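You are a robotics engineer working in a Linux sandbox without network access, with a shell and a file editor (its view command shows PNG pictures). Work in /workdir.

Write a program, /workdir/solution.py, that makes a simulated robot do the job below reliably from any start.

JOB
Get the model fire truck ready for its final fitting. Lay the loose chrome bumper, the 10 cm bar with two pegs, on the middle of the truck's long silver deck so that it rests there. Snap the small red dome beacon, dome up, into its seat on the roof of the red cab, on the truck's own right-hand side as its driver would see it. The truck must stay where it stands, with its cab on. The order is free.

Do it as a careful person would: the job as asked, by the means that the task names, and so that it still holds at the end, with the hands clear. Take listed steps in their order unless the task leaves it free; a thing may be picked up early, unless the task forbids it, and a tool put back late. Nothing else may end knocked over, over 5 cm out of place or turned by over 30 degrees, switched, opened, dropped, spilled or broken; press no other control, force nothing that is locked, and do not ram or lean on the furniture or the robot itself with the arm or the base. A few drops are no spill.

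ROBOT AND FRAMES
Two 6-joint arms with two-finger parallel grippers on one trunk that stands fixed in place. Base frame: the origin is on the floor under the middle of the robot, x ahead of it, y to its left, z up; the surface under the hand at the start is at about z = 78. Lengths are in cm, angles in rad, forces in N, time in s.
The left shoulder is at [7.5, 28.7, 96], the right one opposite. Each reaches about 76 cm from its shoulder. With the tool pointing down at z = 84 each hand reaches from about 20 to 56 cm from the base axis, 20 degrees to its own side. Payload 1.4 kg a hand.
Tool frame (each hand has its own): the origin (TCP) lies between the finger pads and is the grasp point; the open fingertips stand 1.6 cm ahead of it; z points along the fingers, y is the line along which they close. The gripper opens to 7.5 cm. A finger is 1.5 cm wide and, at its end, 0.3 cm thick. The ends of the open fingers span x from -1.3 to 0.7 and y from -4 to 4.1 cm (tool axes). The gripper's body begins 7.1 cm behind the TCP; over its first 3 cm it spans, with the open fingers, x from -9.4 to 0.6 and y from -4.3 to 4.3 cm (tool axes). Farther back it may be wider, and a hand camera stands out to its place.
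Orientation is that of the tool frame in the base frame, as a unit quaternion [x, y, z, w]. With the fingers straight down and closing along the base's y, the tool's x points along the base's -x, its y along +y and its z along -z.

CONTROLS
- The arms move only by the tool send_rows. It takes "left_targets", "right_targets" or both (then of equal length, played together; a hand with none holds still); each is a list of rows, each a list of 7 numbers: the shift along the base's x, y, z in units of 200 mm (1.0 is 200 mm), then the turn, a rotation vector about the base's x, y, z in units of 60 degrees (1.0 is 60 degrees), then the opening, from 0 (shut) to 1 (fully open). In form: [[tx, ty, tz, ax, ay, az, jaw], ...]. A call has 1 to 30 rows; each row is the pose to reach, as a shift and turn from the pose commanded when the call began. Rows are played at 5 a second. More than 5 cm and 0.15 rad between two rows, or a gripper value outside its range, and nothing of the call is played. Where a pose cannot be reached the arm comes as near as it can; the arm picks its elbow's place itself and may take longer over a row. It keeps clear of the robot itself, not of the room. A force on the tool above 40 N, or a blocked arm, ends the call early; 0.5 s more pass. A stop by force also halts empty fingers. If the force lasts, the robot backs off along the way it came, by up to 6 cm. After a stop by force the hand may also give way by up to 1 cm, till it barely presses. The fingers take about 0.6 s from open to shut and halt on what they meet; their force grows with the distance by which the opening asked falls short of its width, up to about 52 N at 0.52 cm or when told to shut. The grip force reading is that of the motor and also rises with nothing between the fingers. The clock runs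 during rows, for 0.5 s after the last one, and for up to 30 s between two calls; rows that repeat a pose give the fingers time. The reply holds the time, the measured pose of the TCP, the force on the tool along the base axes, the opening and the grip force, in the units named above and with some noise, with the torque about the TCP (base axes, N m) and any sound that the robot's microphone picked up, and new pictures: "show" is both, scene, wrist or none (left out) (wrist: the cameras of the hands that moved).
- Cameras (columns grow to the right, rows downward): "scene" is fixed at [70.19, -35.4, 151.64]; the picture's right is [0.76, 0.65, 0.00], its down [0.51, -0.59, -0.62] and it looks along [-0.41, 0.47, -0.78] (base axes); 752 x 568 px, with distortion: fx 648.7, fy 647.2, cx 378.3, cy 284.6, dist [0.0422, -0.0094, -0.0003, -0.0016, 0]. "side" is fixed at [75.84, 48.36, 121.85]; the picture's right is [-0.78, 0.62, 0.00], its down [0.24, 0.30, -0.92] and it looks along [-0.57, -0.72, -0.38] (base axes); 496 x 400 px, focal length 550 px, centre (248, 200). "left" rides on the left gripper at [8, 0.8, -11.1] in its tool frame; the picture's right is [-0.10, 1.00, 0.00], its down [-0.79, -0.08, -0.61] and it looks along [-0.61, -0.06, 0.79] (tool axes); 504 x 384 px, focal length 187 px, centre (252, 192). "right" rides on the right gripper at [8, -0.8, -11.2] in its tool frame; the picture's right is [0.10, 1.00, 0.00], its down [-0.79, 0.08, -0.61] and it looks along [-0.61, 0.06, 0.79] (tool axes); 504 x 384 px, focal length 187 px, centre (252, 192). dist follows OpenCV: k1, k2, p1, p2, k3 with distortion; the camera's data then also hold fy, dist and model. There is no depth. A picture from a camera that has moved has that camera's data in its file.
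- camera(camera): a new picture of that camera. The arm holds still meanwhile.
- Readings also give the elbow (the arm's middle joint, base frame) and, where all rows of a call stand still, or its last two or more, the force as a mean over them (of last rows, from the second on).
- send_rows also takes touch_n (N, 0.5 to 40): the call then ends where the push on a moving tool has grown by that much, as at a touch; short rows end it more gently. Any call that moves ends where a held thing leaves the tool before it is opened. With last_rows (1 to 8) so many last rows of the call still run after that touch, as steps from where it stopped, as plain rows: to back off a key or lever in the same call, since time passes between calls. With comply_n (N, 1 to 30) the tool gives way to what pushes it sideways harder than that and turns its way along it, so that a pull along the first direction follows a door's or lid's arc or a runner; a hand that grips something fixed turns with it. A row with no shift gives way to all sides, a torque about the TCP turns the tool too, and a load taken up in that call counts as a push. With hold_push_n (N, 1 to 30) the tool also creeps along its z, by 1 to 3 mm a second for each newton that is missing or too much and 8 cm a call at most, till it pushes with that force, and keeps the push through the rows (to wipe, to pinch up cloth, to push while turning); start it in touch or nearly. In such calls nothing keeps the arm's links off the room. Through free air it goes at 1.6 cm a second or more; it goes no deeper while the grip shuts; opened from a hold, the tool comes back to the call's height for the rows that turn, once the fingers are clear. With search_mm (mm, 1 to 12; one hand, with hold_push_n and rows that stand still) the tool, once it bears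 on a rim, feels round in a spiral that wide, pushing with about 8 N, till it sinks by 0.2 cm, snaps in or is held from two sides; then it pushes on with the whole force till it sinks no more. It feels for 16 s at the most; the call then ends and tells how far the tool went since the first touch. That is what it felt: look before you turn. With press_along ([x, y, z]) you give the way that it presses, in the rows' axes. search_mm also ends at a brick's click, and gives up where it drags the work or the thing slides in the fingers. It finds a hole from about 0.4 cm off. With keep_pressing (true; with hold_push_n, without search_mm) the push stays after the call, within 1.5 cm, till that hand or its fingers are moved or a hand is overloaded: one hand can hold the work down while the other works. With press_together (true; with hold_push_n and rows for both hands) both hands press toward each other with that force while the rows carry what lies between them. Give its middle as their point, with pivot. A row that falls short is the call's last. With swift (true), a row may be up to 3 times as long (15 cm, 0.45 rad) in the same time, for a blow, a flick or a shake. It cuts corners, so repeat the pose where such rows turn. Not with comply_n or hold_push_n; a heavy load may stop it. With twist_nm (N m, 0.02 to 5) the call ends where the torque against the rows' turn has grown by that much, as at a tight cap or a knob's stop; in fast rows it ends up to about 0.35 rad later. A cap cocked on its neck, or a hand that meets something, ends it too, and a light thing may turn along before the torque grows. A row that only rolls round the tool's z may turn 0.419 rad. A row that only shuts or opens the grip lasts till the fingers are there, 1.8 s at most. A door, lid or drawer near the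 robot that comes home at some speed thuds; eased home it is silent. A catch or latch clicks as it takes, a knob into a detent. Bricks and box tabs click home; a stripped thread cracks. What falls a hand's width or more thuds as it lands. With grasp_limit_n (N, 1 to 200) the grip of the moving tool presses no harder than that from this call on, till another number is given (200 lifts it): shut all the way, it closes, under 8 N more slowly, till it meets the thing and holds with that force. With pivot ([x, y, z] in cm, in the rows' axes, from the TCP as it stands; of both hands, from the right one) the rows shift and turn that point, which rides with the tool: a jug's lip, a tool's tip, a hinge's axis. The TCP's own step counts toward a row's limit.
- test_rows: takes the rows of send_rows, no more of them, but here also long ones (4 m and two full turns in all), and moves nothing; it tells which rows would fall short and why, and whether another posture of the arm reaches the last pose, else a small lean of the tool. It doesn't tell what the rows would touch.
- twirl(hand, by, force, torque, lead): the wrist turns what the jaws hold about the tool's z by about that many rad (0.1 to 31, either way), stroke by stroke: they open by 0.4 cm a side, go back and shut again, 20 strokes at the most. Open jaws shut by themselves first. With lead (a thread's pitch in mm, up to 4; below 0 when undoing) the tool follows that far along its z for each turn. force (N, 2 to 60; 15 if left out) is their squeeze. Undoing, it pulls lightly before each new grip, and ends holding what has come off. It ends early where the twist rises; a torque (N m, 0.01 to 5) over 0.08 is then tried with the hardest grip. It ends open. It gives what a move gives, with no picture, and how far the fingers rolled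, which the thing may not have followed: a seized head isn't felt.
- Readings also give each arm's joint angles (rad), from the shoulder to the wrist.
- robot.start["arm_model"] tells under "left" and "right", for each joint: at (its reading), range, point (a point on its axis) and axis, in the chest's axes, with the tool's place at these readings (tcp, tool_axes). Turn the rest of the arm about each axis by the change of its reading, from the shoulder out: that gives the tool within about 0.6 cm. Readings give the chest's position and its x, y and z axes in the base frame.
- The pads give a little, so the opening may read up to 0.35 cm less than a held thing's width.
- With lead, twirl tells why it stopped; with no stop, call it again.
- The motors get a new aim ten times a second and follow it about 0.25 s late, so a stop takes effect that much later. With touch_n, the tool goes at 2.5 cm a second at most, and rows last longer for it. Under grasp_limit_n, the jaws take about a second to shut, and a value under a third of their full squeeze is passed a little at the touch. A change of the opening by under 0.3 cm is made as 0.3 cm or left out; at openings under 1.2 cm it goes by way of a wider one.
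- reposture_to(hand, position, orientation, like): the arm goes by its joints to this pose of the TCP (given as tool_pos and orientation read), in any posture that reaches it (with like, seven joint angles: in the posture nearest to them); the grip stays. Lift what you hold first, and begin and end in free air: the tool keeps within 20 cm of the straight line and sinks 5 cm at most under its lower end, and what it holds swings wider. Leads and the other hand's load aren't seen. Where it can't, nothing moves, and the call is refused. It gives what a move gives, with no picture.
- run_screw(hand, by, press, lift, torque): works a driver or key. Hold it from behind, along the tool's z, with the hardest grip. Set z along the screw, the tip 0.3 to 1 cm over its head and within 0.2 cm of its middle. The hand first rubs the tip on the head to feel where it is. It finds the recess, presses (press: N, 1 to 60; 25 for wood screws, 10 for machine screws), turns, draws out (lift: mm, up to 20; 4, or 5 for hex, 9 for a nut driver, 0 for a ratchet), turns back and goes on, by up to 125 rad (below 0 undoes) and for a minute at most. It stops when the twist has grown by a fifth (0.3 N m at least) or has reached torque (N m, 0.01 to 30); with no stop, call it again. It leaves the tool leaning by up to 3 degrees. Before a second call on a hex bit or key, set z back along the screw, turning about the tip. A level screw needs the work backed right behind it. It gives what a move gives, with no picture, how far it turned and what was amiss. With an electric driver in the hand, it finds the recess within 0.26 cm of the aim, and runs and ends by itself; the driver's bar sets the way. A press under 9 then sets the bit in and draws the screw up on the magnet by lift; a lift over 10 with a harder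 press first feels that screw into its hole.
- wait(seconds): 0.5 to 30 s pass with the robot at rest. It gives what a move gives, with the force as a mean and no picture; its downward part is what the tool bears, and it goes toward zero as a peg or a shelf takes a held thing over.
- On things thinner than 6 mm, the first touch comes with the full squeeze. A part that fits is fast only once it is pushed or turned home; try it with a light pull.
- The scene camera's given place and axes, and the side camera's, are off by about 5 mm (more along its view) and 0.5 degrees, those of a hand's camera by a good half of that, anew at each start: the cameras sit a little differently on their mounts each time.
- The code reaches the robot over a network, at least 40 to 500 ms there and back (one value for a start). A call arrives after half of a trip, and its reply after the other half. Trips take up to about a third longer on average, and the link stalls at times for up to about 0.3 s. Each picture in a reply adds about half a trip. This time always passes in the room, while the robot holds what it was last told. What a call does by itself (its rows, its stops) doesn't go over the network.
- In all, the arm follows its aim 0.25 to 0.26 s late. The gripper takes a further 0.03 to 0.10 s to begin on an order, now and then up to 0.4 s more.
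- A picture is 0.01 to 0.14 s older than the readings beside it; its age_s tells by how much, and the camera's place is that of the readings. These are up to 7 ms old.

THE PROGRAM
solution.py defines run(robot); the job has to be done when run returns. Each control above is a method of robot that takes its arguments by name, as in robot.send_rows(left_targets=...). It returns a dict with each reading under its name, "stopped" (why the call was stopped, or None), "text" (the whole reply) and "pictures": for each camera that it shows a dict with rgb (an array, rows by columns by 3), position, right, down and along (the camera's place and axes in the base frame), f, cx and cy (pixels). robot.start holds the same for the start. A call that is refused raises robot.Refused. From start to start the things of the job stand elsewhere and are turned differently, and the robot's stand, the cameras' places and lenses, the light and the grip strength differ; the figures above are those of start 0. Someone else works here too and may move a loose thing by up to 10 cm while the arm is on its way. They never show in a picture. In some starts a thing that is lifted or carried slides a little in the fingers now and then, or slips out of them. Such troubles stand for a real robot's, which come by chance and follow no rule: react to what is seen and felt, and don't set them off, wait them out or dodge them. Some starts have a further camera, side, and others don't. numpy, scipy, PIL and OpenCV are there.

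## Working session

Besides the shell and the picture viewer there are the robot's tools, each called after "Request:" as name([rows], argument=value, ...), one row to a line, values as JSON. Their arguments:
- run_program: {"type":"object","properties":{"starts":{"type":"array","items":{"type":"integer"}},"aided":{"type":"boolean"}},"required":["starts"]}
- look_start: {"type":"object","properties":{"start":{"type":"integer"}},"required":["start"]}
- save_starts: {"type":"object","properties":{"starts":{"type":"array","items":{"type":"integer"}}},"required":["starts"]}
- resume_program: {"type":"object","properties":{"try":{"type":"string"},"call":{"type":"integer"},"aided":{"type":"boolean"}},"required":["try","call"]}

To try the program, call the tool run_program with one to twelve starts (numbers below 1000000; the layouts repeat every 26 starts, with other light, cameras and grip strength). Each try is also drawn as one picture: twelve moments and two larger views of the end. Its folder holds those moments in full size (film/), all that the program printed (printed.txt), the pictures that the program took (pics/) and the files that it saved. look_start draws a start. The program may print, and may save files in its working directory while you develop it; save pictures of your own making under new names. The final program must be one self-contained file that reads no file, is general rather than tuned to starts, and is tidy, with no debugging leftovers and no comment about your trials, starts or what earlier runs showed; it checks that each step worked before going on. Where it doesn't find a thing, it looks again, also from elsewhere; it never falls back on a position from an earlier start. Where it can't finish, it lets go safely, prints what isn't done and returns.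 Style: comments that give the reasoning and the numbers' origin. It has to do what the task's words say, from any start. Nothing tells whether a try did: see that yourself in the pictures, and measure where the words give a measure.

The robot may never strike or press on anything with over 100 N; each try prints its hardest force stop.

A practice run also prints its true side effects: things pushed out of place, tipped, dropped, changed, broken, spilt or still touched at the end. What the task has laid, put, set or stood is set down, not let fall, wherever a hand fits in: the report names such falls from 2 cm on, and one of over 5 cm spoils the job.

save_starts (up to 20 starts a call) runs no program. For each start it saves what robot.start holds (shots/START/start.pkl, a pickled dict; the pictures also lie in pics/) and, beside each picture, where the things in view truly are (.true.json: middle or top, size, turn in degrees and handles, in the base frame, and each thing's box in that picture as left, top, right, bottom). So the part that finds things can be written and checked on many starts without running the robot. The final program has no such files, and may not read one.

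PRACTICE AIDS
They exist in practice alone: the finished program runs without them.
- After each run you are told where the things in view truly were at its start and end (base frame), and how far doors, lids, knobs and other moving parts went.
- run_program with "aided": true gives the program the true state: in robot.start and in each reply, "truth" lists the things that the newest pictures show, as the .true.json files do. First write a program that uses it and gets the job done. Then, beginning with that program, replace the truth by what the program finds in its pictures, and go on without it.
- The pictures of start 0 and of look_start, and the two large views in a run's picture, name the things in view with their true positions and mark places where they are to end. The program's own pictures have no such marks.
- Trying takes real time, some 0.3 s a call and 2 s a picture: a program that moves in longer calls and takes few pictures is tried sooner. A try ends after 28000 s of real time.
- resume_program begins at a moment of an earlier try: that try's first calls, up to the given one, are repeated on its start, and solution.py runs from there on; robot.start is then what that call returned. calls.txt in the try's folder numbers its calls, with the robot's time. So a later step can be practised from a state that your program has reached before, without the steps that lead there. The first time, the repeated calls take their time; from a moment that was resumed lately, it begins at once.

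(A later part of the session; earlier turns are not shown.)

```bash
cd /workdir/dev; cat src/a_head.py src/d_arm.py
```

```text
"""Lay the chrome bumper on the fire truck's deck and snap the beacon into the cab's roof.

One hand steadies the truck while the other takes the beacon, taps for the seat's hole and presses
till it snaps. Then the bumper is taken, set down on the deck, and checked in a picture.

The arms' readings are off by millimetres and degrees, so the hand cameras measure each hand
against the truck itself. Places are in cm in the truck's frame: the origin on the floor under the
cab's middle, y the way the truck drives, x to its driver's right, z up. Throughout, p is a hand's
place (its TCP), R its axes and q its arm's joint angles.
"""
import collections
import copy
import itertools
import re

import cv2
import numpy as np
from scipy.spatial.transform import Rotation

UP = np.array([0.0, 0.0, 1.0])
TABLE = 78.0  # the surface's height, as given

# The truck's measures, taken from pictures of the model.
DECK_Z, DECK_HALF, DECK_REAR, DECK_FRONT, DECK_PLATE = 83.8, 4.83, -39.2, -7.35, 0.2
LEDGE_X, LEDGE_Z, LEDGE_REAR = -4.57, 84.7, -27.6  # a step along the deck's left side
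STEP_X = -2.4                                      # its inner edge
DECK_MIDDLE = np.array([0.2, -18.6, DECK_Z])       # of the free stretch beside that step
SEAT = np.array([2.40, 0.56, 87.32])               # the front boss on the roof's right side
SEAT_SLOPE = np.array([0.24, 0.0, 1.0])            # the normal of the roof there
# The roof is a convex cap: rings of (height, half width, y where the round front begins, front).
ROOF_RINGS, ROOF_REAR = ((86.5, 3.89, 1.9, 3.92), (87.15, 3.28, 1.7, 3.4), (87.5, 1.5, 0.5, 1.8)), -4.45
TRUCK_BOXES = np.array([
    [[-4.0, -4.5, TABLE], [4.0, 4.2, 87.5]],       # cab
    [[-5.0, -7.4, TABLE], [5.0, 5.6, 84.0]],       # bonnet and mudguards
    [[-5.0, -40.4, TABLE], [5.0, -7.3, DECK_Z]],   # body
    [[-4.6, -27.7, TABLE], [-2.4, -7.3, LEDGE_Z]],  # step
    [[-2.1, -10.5, TABLE], [2.1, -7.0, 86.5]]])    # boom rest

# The bumper in its own frame: the origin under the bar's middle, x the way the pegs point.
BAR_HEIGHT, BAR_WIDTH, BAR_HALF = 0.95, 1.55, 4.8
STRIP_HALF = np.array([0.54, 2.85])                # the cream strip on top of the bar
PEG_Y, PEG_Z, PEG_END = 1.2, 0.4, 2.75

# The beacon: a red dome on a chrome rim with a peg below; heights above the peg's end.
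DOME_WIDTH, DOME_Z = 0.75, 0.8

# A finger's outline as its hand's camera sees it: (tool x, thickness outward from the pad, tool z).
FINGER = np.array([[-2.78, 0, -1.5], [-0.46, 0, 1.6], [0.59, 0, 1.6], [0.59, 0.29, 1.6],
                   [0.66, 0.74, -1.16], [0.66, 1.3, -2.5]])
FULL_OPEN = 7.5


class Trouble(Exception):
    """A step did not work; the text says which."""


def turn(vector):
    return Rotation.from_rotvec(vector).as_matrix()


def square(axes):
    """The nearest exact rotation; rounding errors would otherwise grow from fit to fit."""
    return Rotation.from_matrix(axes).as_matrix()


def turn_between(start, end):
    return Rotation.from_matrix(end @ start.T).as_rotvec()


def attitude(yaw, pitch=0.0, roll=0.0):
    """Tool axes from degrees. All zero: fingers down, closing along y, the camera on the -x side.
    Pitch leans the fingers away from the camera, roll leans them along their closing line."""
    return Rotation.from_euler("ZYX", [yaw, -pitch, roll], degrees=True).as_matrix() @ np.diag([-1, 1, -1])


def length(vectors):
    return np.linalg.norm(vectors, axis=-1)


def best_of(findings):
    """Each finding begins with its score."""
    return max(findings, key=lambda finding: finding[0])


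# ---------------------------------------------------------------- the arms

# How far (rad) each joint trails its aim before friction lets it move, from the shoulder out.
DEAD_BAND = np.array([3, 13, 6, 5, 3, 6]) * 1e-3
STIFFNESS = np.array([80, 80, 80, 10, 10, 10])  # N m for each rad that a joint trails its aim
STRAIGHT_ELBOW = 0.3  # rad: the arm is stretched at 0.24, and near that the hand can't be steered
TIP_Z, TIP_X = 1.6, (-0.46, 0.59)  # the fingers' end edge in the tool's frame


class Link:
    """The robot, with the newest of each reading."""

    def __init__(self, robot):
        self.robot, self.state = robot, dict(robot.start)
        self.snapped = False  # whether a snap was heard, and no pop since

    def call(self, control, **arguments):
        try:
            reply = getattr(self.robot, control)(**arguments)
        except self.robot.Refused as refusal:
            raise Trouble(f"the robot refused a move: {refusal}") from None
        self.state.update(reply)
        for sound in re.findall("snap|pop", str(reply.get("heard"))):
            self.snapped = sound == "snap"
        return reply

    def listen(self):
        """A part may snap or pop a moment after the hand has stopped."""
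        self.call("wait", seconds=0.5)

    def view(self, camera):
        return View(self.call("camera", camera=camera)["pictures"][camera])


class Arm:
    """One arm's kinematics and moves, by its readings and in the base frame. Moves are planned for
    the joints, since that is where the friction is."""

    def __init__(self, link, side):
        self.link, self.side = link, side
        model = link.state["arm_model"][side]
        chest = square(np.transpose(link.state["chest axes"]))
        origin = np.array(link.state["chest position"])
        self.used = length(model["axis"]) > 0.5  # six of the seven listed joints exist
        self.rest = np.array(model["at"])[self.used]
        self.low, self.high = np.array(model["range"])[self.used].T
        self.low[2] = STRAIGHT_ELBOW
        self.points = np.array(model["point"])[self.used] @ chest.T + origin
        self.axes = np.array(model["axis"])[self.used] @ chest.T
        self.axes /= length(self.axes)[:, None]
        self.rest_tcp = chest @ model["tcp"] + origin
        self.rest_axes = square(chest @ np.transpose(model["tool_axes"]))
        self.bias = np.zeros(6)   # rad: how far the joints truly stand beyond their readings
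        self.aim = self.joints()  # what was last commanded, less the sag: rows count from it
        self.opening = FULL_OPEN

    def read(self, name):
        return np.array(self.link.state[f"{self.side}_{name}"])

    def joints(self):
        return self.read("joint angles")[self.used]

    def reading(self):
        return self.read("tool_pos"), Rotation.from_quat(self.read("orientation")).as_matrix()

    def forward(self, q, jacobian=False):
        """The hand's pose with these joint readings, as the robot's arm model tells it."""
        steps = turn(self.axes * (q + self.bias - self.rest)[:, None])
        R, t = np.eye(3), np.zeros(3)
        points, axes = np.empty((6, 3)), np.empty((6, 3))
        for j in range(6):
            points[j], axes[j] = R @ self.points[j] + t, R @ self.axes[j]
            R = R @ steps[j]
            t = points[j] - R @ self.points[j]
        p, R = R @ self.rest_tcp + t, R @ self.rest_axes
        if jacobian:  # a radian counts as 20 cm, the length of the hand
            return p, R, np.vstack([np.cross(axes, p - points).T, 20 * axes.T])
        return p, R

    def nominal(self, q):
        """The pose that the robot itself reckons with for these joints."""
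        return self.forward(q - self.bias)

    def inverse(self, p, R, margin):
        """The joints for a pose, keeping the margin (rad) from their limits, or None."""
        bearing, rest_bearing = (np.arctan2(*(to - self.points[0])[1::-1]) for to in (p, self.rest_tcp))
        swivel = (np.arctan2(-R[0, 1], R[1, 1]) - bearing + np.pi) % (2 * np.pi) - np.pi
        if abs(swivel) > self.high[5] + 0.4:
            return None
        first, last = np.sign(self.axes[[0, 5]] @ UP)  # the two arms are mirror images
        q = np.array([self.rest[0] + first * (bearing - rest_bearing), 1.0, 1.0, 1.0, np.pi / 2, last * swivel])
        before = np.inf
        for count in range(30):
            q = np.clip(q, self.low + margin, self.high - margin)
            p_now, R_now, J = self.forward(q, True)
            error = np.r_[p - p_now, 20 * turn_between(R_now, R)]
            if length(error) < 0.005:
                return q
            if length(error) > 0.97 * before and count > 4:
                break
            before = length(error)
            step = np.linalg.solve(J.T @ J + 0.02 * np.eye(6), J.T @ error)
            q = q + step / max(1, np.abs(step).max() / 0.5)
        return None

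    def shifted(self, q, shift):
        """Joints that shift the hand; its attitude is kept as far as the joints allow."""
        steps = int(np.ceil(length(shift) / 1.0))
        for _ in range(steps):
            J = self.forward(q, True)[2] * np.array([1, 1, 1, 0.1, 0.1, 0.1])[:, None]
            wanted = np.r_[np.divide(shift, steps), 0, 0, 0]
            q = np.clip(q + np.linalg.solve(J.T @ J + 0.5 * np.eye(6), J.T @ wanted), self.low, self.high)
        return q

    def strain(self, force):
        """What to add to the aims so that the fingertips, where they stand, push with that force (N).
        Merely aiming lower would push along the fingers, as the wrist is so much softer than the rest."""
        _, R, J = self.forward(self.joints(), True)
        torque = J[:3].T @ force + J[3:].T @ np.cross(TIP_Z * R[:, 2], force) / 20
        return torque / 100 / STIFFNESS

    def send(self, aims, openings=None, **options):
        """Play joint aims as rows."""
        openings = np.broadcast_to(self.opening if openings is None else openings, len(aims))
        self.opening = openings[-1]
        for first in range(0, len(aims), 30):
            p0, R0 = self.nominal(self.aim)
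            rows = [[*((p - p0) / 20), *(turn_between(R0, R) / (np.pi / 3)), opening / FULL_OPEN]
                    for (p, R), opening in zip(map(self.nominal, aims[first:first + 30]), openings[first:])]
            reply = self.link.call("send_rows", **{f"{self.side}_targets": np.array(rows).tolist()}, **options)
            self.aim = aims[first + len(rows) - 1]
            if reply["stopped"]:
                self.aim = self.joints()  # after a stop, rows count from where the hand is
                raise Trouble(f"the {self.side} arm was stopped: {reply['stopped']}")
            # A strained wrist alone is reported as falling short too, but by no distance.
            if any(float(cm) > 1 for cm in re.findall(r"short by (\d+\.?\d*) cm", reply["text"])):
                raise Trouble(f"the {self.side} hand can't reach far enough")

    def set_opening(self, opening, rows=2, **options):
        self.send([self.aim] * rows, opening, **options)

    def between(self, corners):
        """Joint waypoints through the corners, about 2 cm or 0.07 rad of the hand apart."""
        path = []
        for start, end in zip(corners, corners[1:]):
            J = self.forward((start + end) / 2, True)[2] @ (end - start)
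            steps = int(np.ceil(max(length(J[:3]) / 2, length(J[3:]) / 20 / 0.07, np.abs(end - start).max() / 0.1)))
            path += [start + (end - start) * (k + 1) / steps for k in range(steps)]
        return path

    def lag(self):
        """From the hand to its aim."""
        return self.nominal(self.aim)[0] - self.reading()[0]

    def astray(self):
        """Whether something holds the hand back: friction and sag leave it only up to 1.5 cm from its aim."""
        return length(self.lag()) > 2.5

    def follow(self, path, opening=None):
        """Go along joint waypoints, each joint's aim leading by its dead band."""
        start = last = self.joints()
        lead, aims = self.aim - last, []
        for q in path + path[-1:]:
            moving = np.abs(q - last) > 4e-4
            lead = np.where(moving, np.sign(q - last) * DEAD_BAND, lead)
            last = np.where(moving, q, last)
            aims.append(last + lead)
        self.send(self.between([self.aim, aims[0]])[:-1] + aims, opening)
        if self.astray():  # it may only be late
            self.link.call("wait", seconds=2)
            if self.astray():
                self.aim = self.joints()
                raise Trouble(f"the {self.side} arm doesn't get to where it was sent")
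        q = self.joints()  # a joint that has moved trails by its dead band; the rest is sag
        kept = np.clip(self.aim - q, -1.5 * DEAD_BAND, 1.5 * DEAD_BAND)
        self.aim = q + np.where(np.abs(q - start) > 0.02, lead, kept)

    def slide_in(self, aim, run_up=1.0, openings=None):
        """Come down onto an aim so that every joint is sliding, and always the same way round:
        friction then leaves the hand at the same place each time, within a millimetre. The wrist
        makes up for the sideways part; a run-up of 1 is about a centimetre high."""
        J = self.forward(aim, True)[2]
        way = np.array([3.5, 16, 10.5, 0, 0, 9]) * 1e-3 * run_up
        way[3:5] = np.linalg.lstsq(J[:2, 3:5], -J[:2] @ way, rcond=None)[0]
        lead, rows = np.sign(way) * DEAD_BAND, round(3 * run_up)
        back = self.between([self.aim, aim - way - lead])
        aims = back + back[-1:] + [aim + lead - way * k / rows for k in range(rows, -1, -1)] + [aim + lead, aim]
        if openings:  # wide on the way, narrow once there
            self.send(aims + [aim], [openings[0]] * len(aims) + [openings[1]])
        else:
            self.send(aims)

    def press(self, aim, force):
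        """Bear straight down with that force (N), aim being where the hand just touches."""
        goal = aim + self.strain(-force * UP)
        self.send(self.between([self.aim, goal]) + [goal])

    def rocked(self, q, lean, pivot):
        """Joints that turn the hand by a small rotation vector about a point of the tool's frame."""
        fixed = self.forward(q)[0] + self.forward(q)[1] @ pivot
        for _ in range(3):
            _, R, J = self.forward(q, True)
            q = q + np.linalg.solve(J, np.r_[np.cross(R @ pivot, lean), 20 * lean] / 3)
        p, R = self.forward(q)
        return self.shifted(q, fixed - p - R @ pivot)


class Hand(Arm):
    """An arm as its camera measures it against the truck, in the truck's frame."""

    def __init__(self, link, side):
        super().__init__(link, side)
        self.frame, self.origin = np.eye(3), np.zeros(3)  # the truck's frame in the base frame
        self.offset = np.zeros(3)                         # the error that the joints' bias leaves
        self.mount = np.eye(3), np.zeros(3)               # from the camera's given seat to its true one
        self.own = None                                   # the newest picture, in the tool's frame
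        self.load = None                                  # what it holds

    def pose(self, q=None):
        """The hand's true pose with these joints, or else as it stands."""
        p, R = self.forward(self.joints() if q is None else q)
        if q is None:  # the tool's pose is read more finely than the joints are
            (p_read, R_read), (p0, R0) = self.reading(), self.nominal(self.joints())
            p, R = p + p_read - p0, R_read @ R0.T @ R
        return (p - self.origin) @ self.frame + self.offset, self.frame.T @ R

    def correct(self, p, R):
        """Take this as the hand's true pose. The readings' twist follows the wrist's three joints."""
        for _ in range(2):
            axes = self.forward(self.joints(), True)[2][3:, 3:] / 20
            self.bias[3:] += np.linalg.solve(axes, self.frame @ turn_between(self.pose()[1], R))
        self.offset = self.offset + p - self.pose()[0]

    def solve(self, p, R, margin=0.02):
        """The joints for a true pose, or None."""
        return self.inverse(self.frame @ (p - self.offset) + self.origin, self.frame @ R, margin)

    def reach(self, p, R):
        """The joints for a true pose. Up to 3 cm beyond the arm's range, the attitude gives way."""
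        outward = turn(UP * np.radians(self.bearing(p)))[:, 0]
        for beyond in range(4):
            if (q := self.solve(p - beyond * outward, R, 0)) is not None:
                return self.moved(q, beyond * outward)
        raise Trouble(f"the {self.side} hand can't reach far enough")

    def moved(self, q, shift):
        return self.shifted(q, self.frame @ shift)

    def leant(self, q, lean, pivot):
        return self.rocked(q, self.frame @ lean, pivot)

    def shoulder(self):
        return (self.points[0] - self.origin) @ self.frame

    def bearing(self, p):
        """The direction (degrees) in which a place lies from the shoulder."""
        x, y, _ = p - self.shoulder()
        return np.degrees(np.arctan2(y, x))

    def shape(self, opening):
        """Balls (tool x, y, z, radius) round the fingers, the body, the camera and the load."""
        balls = [(x, side * (opening / 2 + thick), z, 0) for side in (-1, 1)
                 for z, back, thick in ((TIP_Z, -0.5, 0.3), (-1.2, -2.6, 0.8), (-3, -4.2, 1.6), (-5, -6.5, 2.6))
                 for x in np.linspace(back, 0.6, 3)]
        balls += [(x, y, -7.1, 0) for x in np.linspace(-9.4, 0.6, 5) for y in (-4.3, 0, 4.3)]
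        balls += [(3, 0, -13, 0.8), (6, 0, -13, 0.8), (8.6, 0.8 if self.side == "left" else -0.8, -11.9, 1.8)]
        return np.array(balls + (self.load.balls if self.load else []))

    def clearance(self, p, R, opening, table=True):
        """How near the hand comes to the truck, and to the table, in this pose."""
        balls = self.shape(opening)
        points = balls[:, :3] @ R.T + p
        outside = np.maximum(np.maximum(TRUCK_BOXES[:, None, 0] - points, points - TRUCK_BOXES[:, None, 1]), 0)
        gaps = length(outside).min(axis=0)
        if table:  # 1.5 cm more for the loose parts on it
            gaps = np.minimum(gaps, points[:, 2] - TABLE - 1.5)
        return (gaps - balls[:, 3]).min()

    def travel(self, goal, opening=None):
        """Go to the joints of goal by the lowest way that keeps 3 cm off the truck and the table, since
        a moving hand may trail by 2. Where the ends are nearer than that, the way must leave them steeply."""
        start = self.joints()
        widest = max(self.opening, opening or 0)
        ends = [(p, self.clearance(p, R, widest)) for p, R in map(self.pose, (start, goal))]

        def free(q):
            p, R = self.pose(q)
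            wanted = min(3.0, *(gap + 0.5 * length((p - end)[:2]) for end, gap in ends))
            return self.clearance(p, R, widest) > wanted - 0.15

        for up, down in sorted(itertools.product((0, 3, 6, 9, 13), repeat=2), key=sum):
            path = self.between([start, self.moved(start, UP * up), self.moved(goal, UP * down), goal])
            if all(map(free, path)):
                return self.follow(path or [goal], opening)
        raise Trouble(f"the {self.side} hand has no free way")

    def rise(self, height):
        q = self.joints()
        self.follow([self.moved(q, UP * z) for z in np.linspace(0, height, 2 + int(height))[1:]])

    def draw_out(self):
        """Shift the load away from the truck, should it reach in under the deck's edge."""
        p, R = self.pose()
        if self.clearance(p, R, 0, table=False) < 1:
            shifts = [2.5 * turn(UP * angle)[0] for angle in np.arange(8) * np.pi / 4]
            shift = max(shifts, key=lambda shift: self.clearance(p + shift, R, 0, table=False))
            self.follow([self.moved(self.joints(), shift * part) for part in (0.5, 1)])

    def parking(self):
        """Beside the robot, back from the table and clear of the other arm."""
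        side = 1 if self.side == "left" else -1
        return self.inverse(np.array([23, side * 39, 100]), attitude(side * 25), 0.02)

    def holds(self):
        """Empty fingers shut all the way; the thinnest grip, on the beacon, reads about 0.6 cm."""
        return self.opening == 0 and self.read("gripper_width") > 0.35

    def look(self):
        """Take a picture with the hand's camera, and give it in the truck's frame."""
        own = self.link.view(self.side).inside(*self.reading()[::-1]).carried(*self.mount)
        mask_gripper(own, self.read("gripper_width"))
        self.own = own
        return self.placed()

    def placed(self):
        """The newest picture in the truck's frame."""
        return self.own.carried(*self.pose()[::-1])

    def sight_fingers(self, afresh):
        """Correct the camera's seat by where the newest picture shows the fingers. Only wide open
        do they tell their distance; after that, just their middle is followed."""
        own, width = copy.copy(self.own), self.read("gripper_width")
        own.clear = np.ones_like(own.clear)
        # A hand's camera sits about 3 mm and 0.2 degrees off its given seat.
        slack = np.array([0.3, 0.3, 0.3, 0.003, 0.003, 0.003] if afresh else [0, 0.05, 0, 0, 0, 0])
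        reaches = (8, 6, 4, 3, 2, 2) if afresh else (2, 2)
        fitted, counts = fit_edges(own, lambda view: finger_outlines(view, width), own.place, slack, reaches)
        if any(fits < 0.6 * seen for seen, fits in counts):
            return False
        axes = square(fitted.axes @ own.axes.T)
        self.mount = axes @ self.mount[0], axes @ (self.mount[1] - own.place) + fitted.place
        mask_gripper(fitted, width)
        self.own = fitted
        return True

    def sight_truck(self, afresh):
        """Correct the hand's pose by where the newest picture shows the truck, and give the picture
        with that pose. The joints' bias hardly changes, so only a fresh start takes the attitude over."""
        p, R = self.pose()
        # The readings alone are off by up to a centimetre and 6 degrees; once corrected, by a third of that.
        slack = np.array([1.2, 1.2, 0.7, 0.06, 0.06, 0.06] if afresh else [0.4, 0.4, 0.3, 0.015, 0.015, 0.015])
        fitted = align_with_truck(self.placed(), p, slack, 50 if afresh else 30)
        if fitted is not None:
            axes = fitted.axes @ self.own.axes.T
            self.correct(fitted.place - axes @ self.own.place, axes if afresh else R)
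        return fitted
```

```bash
cd /workdir/dev; head -c 29000 src/e_job.py
```

```text
# ---------------------------------------------------------------- ways of handling

ROOF_MIDDLE = np.array([0.0, 0.0, 87.0])
TABLE_AREA = np.array([8.0, -15.0, TABLE]), 34  # middle and radius of all that the hands can reach
DECK_AREA = DECK_MIDDLE, 21
HOLD_DOWN = np.array([0.5, -27.0, DECK_Z])  # just ahead of the rear axle, so that all wheels bear
BUMPER_GOAL = DECK_MIDDLE + [0.3, 0, 0]     # a little away from the step
BUMPER_MIDDLE = np.array([(PEG_END - BAR_WIDTH / 2) / 2, 0, 0])  # of the whole of it, pegs included
TOUCHING = 0.8       # fingers that are to touch the deck are planned this high, so as not to count as a clash
MOVED_BY = 12        # somebody may shift a loose part by 10 cm
HOVER = 4.5          # from here a hand has its last wide look, 2 cm over the bumper's lamps
BAR_HOVER = 6.5      # from here the fingers hide none of the bumper
TOUCH_GAP = 0.16     # the fingertips' outline stays this far above what they rest on
GIVE = 0.06          # pressed on it, they read about this much lower than they are
DOME_GRIP_Z = 0.68   # the fingers' ends over the table: under 0.6 they clip the rim, over 0.8 the round top
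DOME_STRADDLE = 2.8  # a centimetre of room on each side of the beacon
TAP_FORCE = 4        # N: enough to sink the peg through the joints' friction
SNAP_FORCE = 9       # N: more than the seat's catch takes
TIP_MIDDLE = np.mean(TIP_X)
# The beacon snaps in only within some 3 degrees of upright, and may sit crooked in the fingers: by up
# to 20 degrees about their closing line, less the other way. This honeycomb covers all of that.
TILTS = 5 * np.array([(ahead + aside % 2 / 2, 0.87 * aside) for aside in range(-2, 3) for ahead in range(-4, 5)])

# The ways to take the bumper: the hand's yaw from the pegs' direction and how far it may differ from
# that (degrees), where in the bumper's frame the fingers go, and their opening as they come down. They
# go across the bar, between the pegs or at the strip's nearer end, or else round both pegs.
# Costs count like degrees of lean.
Grip = collections.namedtuple("Grip", "yaw skew at straddle cost")
GRIPS = [Grip(-90, 10, (-0.15, 0, 0), 2.8, 0), Grip(90, 10, (-0.15, 0, 0), 2.8, 0),
         Grip(-90, 10, (-0.1, 2.4, 0), 2.8, 10), Grip(90, 10, (-0.1, -2.4, 0), 2.8, 10),
         Grip(0, 10, (2.0, 0, 0), 3.9, 8), Grip(180, 10, (2.0, 0, 0), 3.9, 8)]
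# Fallen on its face, it has its pegs out of the way, but its place is known less well.
FALLEN_GRIPS = [Grip(yaw, 30, (0, y, 0), 4.5, 4 * abs(y)) for yaw in (-90, 90) for y in (-2, 0, 2)]
# A part in a hand: its middle and balls round it in the tool's frame, the tool's axes for setting
# it down, and the joints with which it was taken.
Load = collections.namedtuple("Load", "middle balls axes taken")


def lowest_tip(R, opening):
    """The height of the fingers' lowest corner over the TCP (below 0)."""
    return min(R[2] @ [x, side * opening / 2, TIP_Z] for x in TIP_X for side in (-1, 1))


def over(place, R, grip_x, height, opening):
    """The TCP's place that puts the point grip_x of the fingers' end edge straight above place,
    with their lowest corner at that height over it."""
    p = place - R @ [grip_x, 0, TIP_Z]
    return np.r_[p[:2], place[2] + height - lowest_tip(R, opening)]


def cheapest(choices, rate):
    """Of the choices, each a cost followed by the arguments of rate, the one that costs least
    once rate's cost is added; or None."""
    best = np.inf, None
    for cost, *choice in sorted(choices):
        if cost < best[0]:
            best = min(best, (cost + rate(*choice), *choice), key=lambda rated: rated[0])
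    return best if best[0] < np.inf else None


def standing_cost(hand, place, R, grip_x, opening, elbow):
    """What it costs to stand at place: coming near the truck, and bending the elbow less than
    the given angle (rad). A stretched arm jumps by millimetres whenever it is told anything."""
    p = over(place, R, grip_x, 0, opening)
    gap = min(hand.clearance(p + z * UP, R, opening, table=False) for z in (0, 2, HOVER))
    q = hand.solve(p, R, 0.06) if gap > 0.3 else None
    return np.inf if q is None else 30 * max(0, 1.6 - gap) + 100 * max(0, elbow - q[2])


def within(aside, up=np.inf):
    """A test whether an error is that small (cm)."""
    return lambda error: length(error[:2]) < aside and abs(error[2]) < up


def home_in(hand, aim, measure, good, tries, openings=None):
    """Slide in again and again, correcting the aim, till the error that measure() gives (cm, in
    the truck's frame) passes good(error). Gives the aim and whether it passed."""
    for count in range(tries):
        hand.slide_in(aim, openings=openings)
        error = measure()
        note("  home_in", error)
        if good(error):
            return aim, True
        # Later errors are mostly chance, which should not be followed in full.
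        share = 0.85 if count < 1 or length(error) > 0.6 else 0.5 if count < 4 else 0.3
        aim = hand.moved(aim, share * error)
    return aim, False


def feel(hand, aim, level):
    """From aim, go down till the fingers meet a surface near that level. The camera gives its
    height only to some millimetres, and a grip needs it to one.
    Gives the aim at which they just touch; the hand is left pressing with about 6 N."""
    def height():
        p, R = hand.pose()
        return p[2] + lowest_tip(R, hand.opening) + GIVE - TOUCH_GAP - level

    start = height()
    for below in (0.9, 1.4, 1.9):
        hand.slide_in(hand.moved(aim, -(start + below) * UP), max(1, start + below))
        found = height()
        note("touch", hand, below, found)
        if found + below > 0.7:  # held up by more than friction could
            hand.offset = hand.offset - found * UP
            return hand.moved(aim, (found - start) * UP)
    raise Trouble("the fingers don't meet the surface")


def let_go(hand):
    """Open slowly and only as far as needed, and draw the fingers up."""
    width = hand.read("gripper_width")
    hand.send([hand.aim] * 5, np.linspace(width, min(width + 1.4, FULL_OPEN), 5))
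    hand.load = None
    hand.rise(4)


def park(hand):
    """Take the hand back beside the robot, with what it holds."""
    if hand.opening == 0 and (not hand.holds() or hand.load is None):
        let_go(hand)
    if np.abs(hand.joints() - hand.parking()).max() > 0.2:
        hand.rise(3)
        hand.travel(hand.parking())


class Pinch:
    """Brings a hand's pads round the standing beacon. It topples at a touch and can be held only
    by a band some 3 mm high, so the hand is placed to half a millimetre before it shuts."""

    def __init__(self, hand, dome, grip_x):
        self.hand, self.dome, self.grip_x = hand, dome, grip_x
        self.touching = None  # a picture taken with the fingers on the table
        self.heights = []     # the hand's offset in height, by each picture since
        self.sags = []        # how far under its aim the hand stood each time

    def error(self, height):
        """From the fingers to their place round the dome, with their ends at that height."""
        hand = self.hand
        view = hand.look()
        if self.touching and (fitted := align_with_table(view, self.touching)):
            self.heights.append(hand.offset[2] + fitted.place[2] - view.place[2])
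            hand.offset[2] = np.median(self.heights)
        hand.sight_fingers(afresh=False)
        view = hand.placed()
        pixel = measure_dome(view, self.dome, 1.0)
        if pixel is None:
            raise Trouble("the beacon is not where it was")
        self.dome = view.on_level(pixel, TABLE + DOME_Z)
        p, R = hand.pose()
        return over(self.dome - DOME_Z * UP, R, self.grip_x, height, DOME_WIDTH) - p

    def approach(self):
        """Come down from above and feel for the table on both sides of the beacon. Gives the aim."""
        hand, lift = self.hand, (DOME_GRIP_Z - TOUCH_GAP) * UP
        aim = hand.moved(hand.joints(), self.error(2.0))
        aim, _ = home_in(hand, aim, lambda: self.error(2.0), within(0.25, 0.4), 6)
        aim = hand.moved(feel(hand, aim, TABLE), lift)
        aim, _ = home_in(hand, aim, lambda: self.error(DOME_GRIP_Z), lambda error: length(error) < 0.25, 6)
        # The give varies by a millimetre, so heights are counted from a picture taken at a second touch.
        aim = hand.moved(feel(hand, aim, TABLE), lift)
        self.touching, self.heights = hand.look().carried(np.eye(3), GIVE * UP), [hand.offset[2]]
        return aim

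    def centred(self, error):
        """Whether both pads would meet the dome together, and with its middle inside their edges.
        A hand that has come to rest lower than usual doesn't count, as it springs back up when it shuts."""
        p, R = self.hand.pose()
        x, y, z = R.T @ (self.dome - p)
        steady = len(self.sags) > 4 and self.sags[-1] < np.median(self.sags) + 0.03
        return steady and abs(y) < 0.04 and x < TIP_X[1] - 0.02 and z < TIP_Z - 0.03 and within(0.1, 0.06)(error)

    def settled_error(self, height):
        """The first few orders to the fingers can jolt the arm by a millimetre; later ones don't.
        So a hand that stands well moves them in the air, and is measured again."""
        self.sags.append(self.hand.lag()[2])
        error = self.error(height)
        if not self.centred(error):
            return error
        for opening in (2.0, 1.6, 2.0, 1.6):
            self.hand.set_opening(opening, 1)
        note("  rehearsed", error, self.hand)
        return self.error(height)

    def close(self, aim):
        """Centre the fingers and shut them. Gives the aim and the dome's place in the tool's frame."""
        hand = self.hand
        for height in DOME_GRIP_Z - np.array([0, 0.04, 0.08]):
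            if hand.opening == 0:
                hand.set_opening(1.6, 1)
            aim, there = home_in(hand, aim, lambda: self.settled_error(height), self.centred, 150, (2.6, 1.6))
            if not there:
                raise Trouble("the fingers won't centre on the beacon")
            p, R = hand.pose()
            held = R.T @ (self.dome - p) * [1, 0, 1]
            note("before close", hand, held, len(self.sags), np.percentile(self.heights[1:] or [9], [10, 50, 90]) - self.heights[0])
            # A weak grip shuts slowly. Fast pads that clip the rim would ride up on it and flick the beacon away.
            for newtons in (4, 200):
                hand.set_opening(0, 1, grasp_limit_n=newtons)
                note("squeeze", hand.read("gripper_width"), hand.read("grasp_force"))
            hand.look()  #dev
            note("closed", hand, hand.read("gripper_width"), hand.pose()[0] - p)
            # The dome's wall reads 0.6. Less is its round top, by which it would squirt out.
            if not hand.holds() or hand.read("gripper_width") > 0.55:
                break
        return aim, held


class Search:
    """The odds of where the seat's hole lies, as the camera sees it, and of how crooked the beacon
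    sits in the fingers. Places are the dome's, counted from where it should be over the seat."""

    def __init__(self, sight, reachable):
        self.along = sight * [1, 1, 0] / length(sight[:2])
        self.across = np.cross(UP, self.along)
        leans = -np.radians(TILTS) @ [self.across, self.along]  # each sets one tilt upright
        possible = [not lean.any() or reachable(lean) for lean in leans]
        self.tilts, self.leans = TILTS[possible], leans[possible]
        self.grid = level_grid(np.zeros(3), 0.72, 0.03)
        self.untried = np.ones((len(self.leans), *self.grid.shape[:2]))
        self.levels = [0.0]  # how high over the roof each tap seemed to end

    def sunk(self, at):
        """Whether a tap ended deeper than the others by about half of the peg's 0.2 cm."""
        return at @ SEAT_SLOPE < np.median(self.levels) - 0.1

    def tilt_odds(self):
        """Fingers that are too low, as the taps' level shows, clip the rim and tilt it backward."""
        likeliest = np.clip(40 * (np.median(self.levels) - 0.02), -9, 0), 0
        return 1 / (1 + length((self.tilts - likeliest) / (6, 2.5)) ** 2)

    def rockings(self, lean):
        """The changes of lean to try with the peg in the hole, which it enters up to 12 degrees off."""
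        off = length(self.leans - lean)
        odds = self.tilt_odds() * np.exp(-0.5 * (off / 0.12) ** 2) * np.where(off == 0, 9, 1)
        return [self.leans[k] - lean for k in np.argsort(-odds) if off[k] < np.radians(12)]

    def after_miss(self, at, lean):
        """Take in a tap that missed, and give the place and the lean for the next."""
        self.levels.append(at @ SEAT_SLOPE)
        tilts = (lean - self.leans)[:, None, None]
        pegs = at - DOME_Z * np.cross(tilts, UP)
        # A miss halves the odds within the hole's play of 0.5 mm and 4 degrees.
        near = np.hypot(length(tilts) / 0.07, length((self.grid - pegs)[..., :2]) / 0.045)
        self.untried *= 1 - 0.5 * np.exp(-0.5 * near ** 2)
        # The camera is least sure along its view, which drops 1 in 1.6; the taps' level shows that error.
        beyond = np.clip(-1.6 * np.median(self.levels), -0.6, 0.6)
        off = self.grid - beyond * self.along
        far = np.hypot(off @ self.along / (0.1 + 0.2 * abs(beyond)), off @ self.across / 0.07)
        odds = self.untried * (np.exp(-0.5 * far ** 2) + 0.03 * np.exp(-0.5 * (far / 2.5) ** 2))
        odds = np.array([cv2.GaussianBlur(places, (0, 0), 1.7) for places in odds])  # a tap's own scatter
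        # A new lean spoils the next tap's aim, so it has to be worth that.
        odds *= self.tilt_odds()[:, None, None] * np.where(length(tilts) == 0, 1.5, 1)
        k, *cell = np.unravel_index(odds.argmax(), odds.shape)
        return self.grid[tuple(cell)], self.leans[k]


# ---------------------------------------------------------------- the job

class Job:
    def __init__(self, robot):
        self.link = Link(robot)
        self.hands = [Hand(self.link, side) for side in ("left", "right")]
        self.front, self.rear = self.hands  # by the truck's ends; settled once it is found
        self.fixed = [name for name in ("scene", "side") if name in robot.start["pictures"]]
        self.cameras = collections.deque(self.fixed + self.hands)
        self.first_views = [View(robot.start["pictures"][hand.side]) for hand in self.hands]
        self.tried = []   # each grip on the bumper so far: the hand, its yaw and the bumper's place
        self.before = {}  # by fixed camera: a view from before the bumper was touched, its place and its yaw

    # -------- finding the way about

    def survey(self):
        """Fold both arms back, which frees the view, and find the truck."""
        for hand in self.hands:
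            hand.follow(hand.between([hand.joints(), hand.parking()]), FULL_OPEN)
        # The fixed cameras' places are the better known; the hands' first pictures are the reserve.
        for view in itertools.chain((self.link.view(name) for name in self.fixed[::-1] * 2), self.first_views):
            _, origin, yaw = find_truck(view)
            fitted = self.align_fixed(view.inside(turn(UP * yaw), origin))
            if fitted is not None:
                axes = view.axes @ fitted.axes.T
                frame = turn(UP * np.arctan2(axes[1, 0], axes[0, 0]))
                roof = view.on_level(fitted.project(ROOF_MIDDLE), ROOF_MIDDLE[2])
                for hand in self.hands:
                    hand.frame, hand.origin = frame, roof - ROOF_MIDDLE
                self.rear, self.front = sorted(self.hands, key=lambda hand: hand.shoulder()[1])
                note("truck", hand.origin, np.degrees(np.arctan2(axes[1, 0], axes[0, 0])))
                return
        raise Trouble("the truck is not to be seen")

    @staticmethod
    def align_fixed(view):
        """The truck may be some cm and degrees off, the camera's own tilt only about 0.5 degrees."""
        return align_with_truck(view, ROOF_MIDDLE, np.array([1.5, 1.5, 0.4, 0.008, 0.008, 0.06]))

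    def fixed_view(self, camera):
        view = self.link.view(camera).inside(self.front.frame, self.front.origin)
        return self.align_fixed(view) or view

    def views(self):
        """A new picture of each camera in turn, in the truck's frame; the hands look from above it."""
        for camera in self.cameras:
            if camera in self.hands:
                view = self.lookout(camera, SEAT if camera is self.front else DECK_MIDDLE)
                camera.travel(camera.parking())
            else:
                view = self.fixed_view(camera)
            yield view

    def lookout(self, hand, place):
        """Look down on the truck and on place from above, and take the hand's bearings anew."""
        # From over the cab slantwise back, or from over the deck's middle: both ends are in view.
        y, yaw = (0, -40) if place[1] > -8 or hand is self.front else (-22, 0)
        for x, z in ((3, 94), (0, 96), (-4, 94)):
            choices = (hand.solve(np.array([x, y, z]), attitude(yaw, pitch), 0.12) for pitch in range(5, 41, 5))
            q = next((q for q in choices if q is not None and q[2] > 0.7), None)
            if q is not None:
                hand.travel(q, FULL_OPEN)
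                hand.mount = np.eye(3), np.zeros(3)
                hand.look()
                if hand.sight_fingers(afresh=True) and (view := hand.sight_truck(afresh=True)):
                    note("lookout", hand)
                    return view
                note("lookout FAILED", hand)
        raise Trouble(f"the {hand.side} hand's camera can't make out the truck")

    def withdraw(self):
        """Take both hands away from the truck; the one that steadies it goes last, but in any case."""
        try:
            park(self.front)
        finally:
            park(self.rear)

    def put_back(self):
        """Set what a hand still holds down where it was taken."""
        for hand in self.hands:
            if hand.holds():
                above = hand.moved(hand.load.taken, 1.5 * UP)
                hand.travel(hand.moved(above, 2 * UP))
                hand.slide_in(above)
                hand.slide_in(hand.load.taken)
                let_go(hand)

    def persist(self, step, tries):
        """Try a step, each time from clear hands, till it works; gives whether it did."""
        for _ in range(tries):
            try:
                self.withdraw()
                step()
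                return True
            except Trouble as trouble:
                print("Setback:", trouble)
                self.cameras.rotate(-1)  # the first one may have misled
                note("TROUBLE", step.__name__, str(trouble), self.front, _truth("chrome bumper"))
        return False

    # -------- the beacon

    @staticmethod
    def sight_beacon(view, area, least):
        """The dome's place, or None. It is redder than the wood by 0.3 or more from close by, and
        by about half of that where it covers only a few pixels."""
        score, place = find_beacon(view, *area)
        note("sight beacon", score, place)
        return place if score > least else None

    def seek_beacon(self):
        for view in self.views():
            if (dome := self.sight_beacon(view, TABLE_AREA, 0.13)) is not None:
                return dome
        raise Trouble("the beacon is not to be seen")

    @staticmethod
    def dome_grip_x(pitch):
        """A leaning pad reaches lowest at one corner, so the dome is taken nearer to that."""
        return np.clip(0.15 + pitch / 70, -0.2, 0.55)

    @staticmethod
    def plan_seat(hand, pitch):
        """The hand's attitude over the seat, or None. Best is the view from the front left, which
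        has the roof and the deck beside the fingers."""
        for yaw in sorted(range(-120, 121, 10), key=lambda yaw: abs(yaw + 29)):
            R = attitude(yaw, pitch)
            q = hand.solve(over(SEAT, R, 0.2, 0, 1), R, 0.1)
            if q is not None and q[2] > 0.8:
                return R
        return None

    def plan_beacon(self, hand, dome):
        """The most upright way to take the beacon that also reaches the seat: the hand's attitude at
        the beacon and at the seat, and its pitch. The pads must stand plumb, since the dome lines
        up with them, and the less the hand turns afterwards the better."""
        def rate(yaw, pitch):
            R = attitude(yaw, pitch)
            return standing_cost(hand, dome - DOME_Z * UP, R, self.dome_grip_x(pitch), DOME_STRADDLE, 1.1)

        at_seat = {pitch: R for pitch in range(-15, 46, 3) if (R := self.plan_seat(hand, pitch)) is not None}
        plan = cheapest([(abs(pitch - 6) + 3 * max(0, pitch - 30) + abs(yaw + 30) / 8, yaw, pitch)
                         for pitch in at_seat for yaw in range(-180, 180, 5)], rate)
        note("plan", hand.side, plan, dome)
        if plan is None:
            raise Trouble("the beacon is out of reach")
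        _, yaw, pitch = plan
        return attitude(yaw, pitch), at_seat[pitch], pitch

    def hold_truck(self, hand):
        """The seat lies ahead of the front axle, and the push that snaps the beacon in would about
        tip the truck. A few newtons on the deck prevent that, and keep it from rolling."""
        self.lookout(hand, HOLD_DOWN)
        yaw = hand.bearing(HOLD_DOWN)
        plan = cheapest([(pitch, pitch) for pitch in range(0, 31, 5)], lambda pitch: standing_cost(
            hand, HOLD_DOWN + 2 * UP, attitude(yaw, pitch), TIP_MIDDLE, 1.5, 1.1))
        if plan is None:
            raise Trouble("the deck is out of reach")
        R = attitude(yaw, plan[1])
        aim = hand.reach(over(HOLD_DOWN, R, TIP_MIDDLE, 1.5, 1.5), R)
        hand.travel(hand.moved(aim, 1.5 * UP), 1.5)
        hand.slide_in(aim)
        feel(hand, aim, DECK_Z)

    def take_beacon(self, hand, dome):
        seen = self.sight_beacon(self.lookout(hand, dome), (dome, MOVED_BY), 0.13)
        dome = dome if seen is None else seen
        for _ in range(4):  # till it is found where it was expected
            R, at_seat, pitch = self.plan_beacon(hand, dome)
            goal = hand.reach(over(dome - DOME_Z * UP, R, self.dome_grip_x(pitch), 0, DOME_STRADDLE), R)
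            hand.travel(hand.moved(goal, HOVER * UP), DOME_STRADDLE)
            expected, dome = dome, self.sight_beacon(hand.look(), (dome, MOVED_BY), 0.2)
            note("hover", hand)
            if dome is None:
                raise Trouble("the beacon is not where it was")
            if length(dome - expected) < 1.5:
                break
        pinch = Pinch(hand, dome, self.dome_grip_x(pitch))
        aim, held = pinch.close(pinch.approach())
        if hand.holds():
            hand.load = Load(held, [], at_seat, aim)
            hand.rise(3)
            self.sight_load(hand)
            note("lifted", hand, hand.read("gripper_width"), hand.load.middle)
        if not hand.holds():
            raise Trouble("the beacon is not in the fingers")

    @staticmethod
    def sight_load(hand):
        """See where the dome sits between the pads, taking its height there as known."""
        hand.look()
        view, middle, up = hand.own, hand.load.middle, hand.load.axes[2]
        pixel = measure_dome(view, middle, 0.6)
        if pixel is not None:
            ray = view.ray(pixel)
            hand.load = hand.load._replace(middle=view.place + ray * ((middle - view.place) @ up) / (ray @ up))

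    @staticmethod
    def seat_error(hand, height=0.0):
        """From the held beacon to the place where its peg is at that height over the seat."""
        for _ in range(3):
            hand.look()
            if not hand.holds():
                raise Trouble("the beacon is not in the fingers")
            if hand.sight_truck(afresh=False):
                p, R = hand.pose()
                return SEAT + (DOME_Z + height) * UP - (p + R @ hand.load.middle)
        raise Trouble("the roof can't be made out")

    def find_hole(self, hand, aim):
        """Tap round the seat, starting from aim. Whenever the peg sinks in, yield the hand's aim and
        the further leans that may set the beacon upright, the likeliest first.

        The hole leaves about 0.5 mm of play and has no lead-in, and sliding the peg only drags the
        loose cab along. Each tap lands a millimetre off by chance, and the camera tells where."""
        search = Search(SEAT - hand.placed().place, lambda lean: hand.leant(aim, lean, hand.load.middle)[2] > 0.5)
        wanted, lean = np.zeros(3), np.zeros(3)
        for _ in range(300):
            leaning = hand.leant(aim, lean, hand.load.middle)
            hand.slide_in(leaning, 1.5)
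            hand.press(leaning, TAP_FORCE)
            at, level = -self.seat_error(hand), hand.reading()[0][2]
            note("tap", _, at, at @ SEAT_SLOPE, np.degrees(lean[:2]).round(), hand, hand.read("gripper_width"))
            if self.link.snapped or search.sunk(at):
                yield leaning, search.rockings(lean)
            # Straight up before anything else: the peg may have caught in the hole's mouth.
            hand.press(leaning, 0)
            for height in (1.3, 1.6, 1.9, 2.2):
                hand.send(hand.between([hand.aim, hand.moved(leaning, height * UP)]))
                if hand.reading()[0][2] > level + 0.5:
                    break
            # This is a light pull, too. If the beacon went home unheard, the loose cab comes along.
            gain = -self.seat_error(hand)[2] - at[2]
            note("  pull", height, hand.reading()[0][2] - level, gain)
            if gain < 0.2:
                self.link.snapped = True
                hand.press(leaning, SNAP_FORCE)
                yield leaning, [np.zeros(3)]
            miss = (wanted - at) * [1, 1, 0]
            likeliest, lean = search.after_miss(at, lean)
            # A small miss is mostly chance.
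            aim = hand.moved(aim, likeliest - wanted + miss * (0.7 if length(miss) > 0.25 else 0.4))
            wanted = likeliest

    def snap_in(self, hand, aim, leans):
        """With the peg in the hole, push, and rock till the beacon is upright enough to take.
        Gives whether it is home, with the fingers open round it."""
        peg = hand.load.middle - DOME_Z * hand.load.axes[2]
        for lean in leans:
            leaning = hand.leant(aim, lean, peg)
            if not self.link.snapped:
                hand.press(leaning, SNAP_FORCE)
                self.link.listen()
                note("rock", np.degrees(lean[:2]).round(), hand, self.link.snapped)
            if self.link.snapped:
                # A strained grip can lever it out again unless the push lasts till the fingers are off.
                hand.set_opening(2.0)
                self.link.listen()
                note("opened", hand, self.link.snapped)
                if self.link.snapped:
                    hand.load = None
                    hand.press(leaning, 0)
                    return True
                hand.set_opening(0)
        return False

    def seat_beacon(self):
        if self.link.snapped:
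            return
        hand = self.front
        dome = None if hand.holds() else self.seek_beacon()
        self.hold_truck(self.rear)
        if dome is not None:
            self.take_beacon(hand, dome)
        R = hand.load.axes
        goal = SEAT + DOME_Z * UP - R @ hand.load.middle
        hand.travel(hand.moved(hand.reach(goal, R), 2.5 * UP))
        hand.look()
        hand.sight_truck(afresh=False)
        note("over seat", hand, hand.read("gripper_width"))
        aim, _ = home_in(hand, hand.reach(goal + 0.6 * UP, R), lambda: self.seat_error(hand, 0.6),
                         within(0.15, 0.15), 8)
        # Down by that height and by the peg's length.
        if not any(self.snap_in(hand, *sunk) for sunk in self.find_hole(hand, hand.moved(aim, -0.85 * UP))):
            raise Trouble("the beacon doesn't snap in")
        hand.rise(3)
        hand.look()  #dev
        note("released", hand, self.link.snapped)
        if not self.link.snapped:
            raise Trouble("the beacon came out again")

    # -------- the bumper

    @staticmethod
    def sight_bumper(view, areas, doubt=0):
        """The bumper's place and yaw, or None; each area is a place on a surface and a radius. The
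        camera's height may be off by doubt (cm), which at a grazing angle changes the strip's size."""
        score, place, yaw, level = best_of((*find_bumper(view, near, radius, near[2] + z), near[2])
                                           for near, radius in areas for z in {-doubt, 0, doubt, 2 * doubt})
        # Grain and gleams score about 0.2, the strip 0.3 to 0.9; the fit of its edges then decides.
        found = measure_bumper(view, place, yaw, [0.5, 0.5, 0.05 + doubt / 2]) if score > 0.25 else None
        note("sight bumper", score, place, found)
        if found is None:
            return None
        top = BAR_HEIGHT * UP
        return view.on_level(view.project(found[0] + top)
```

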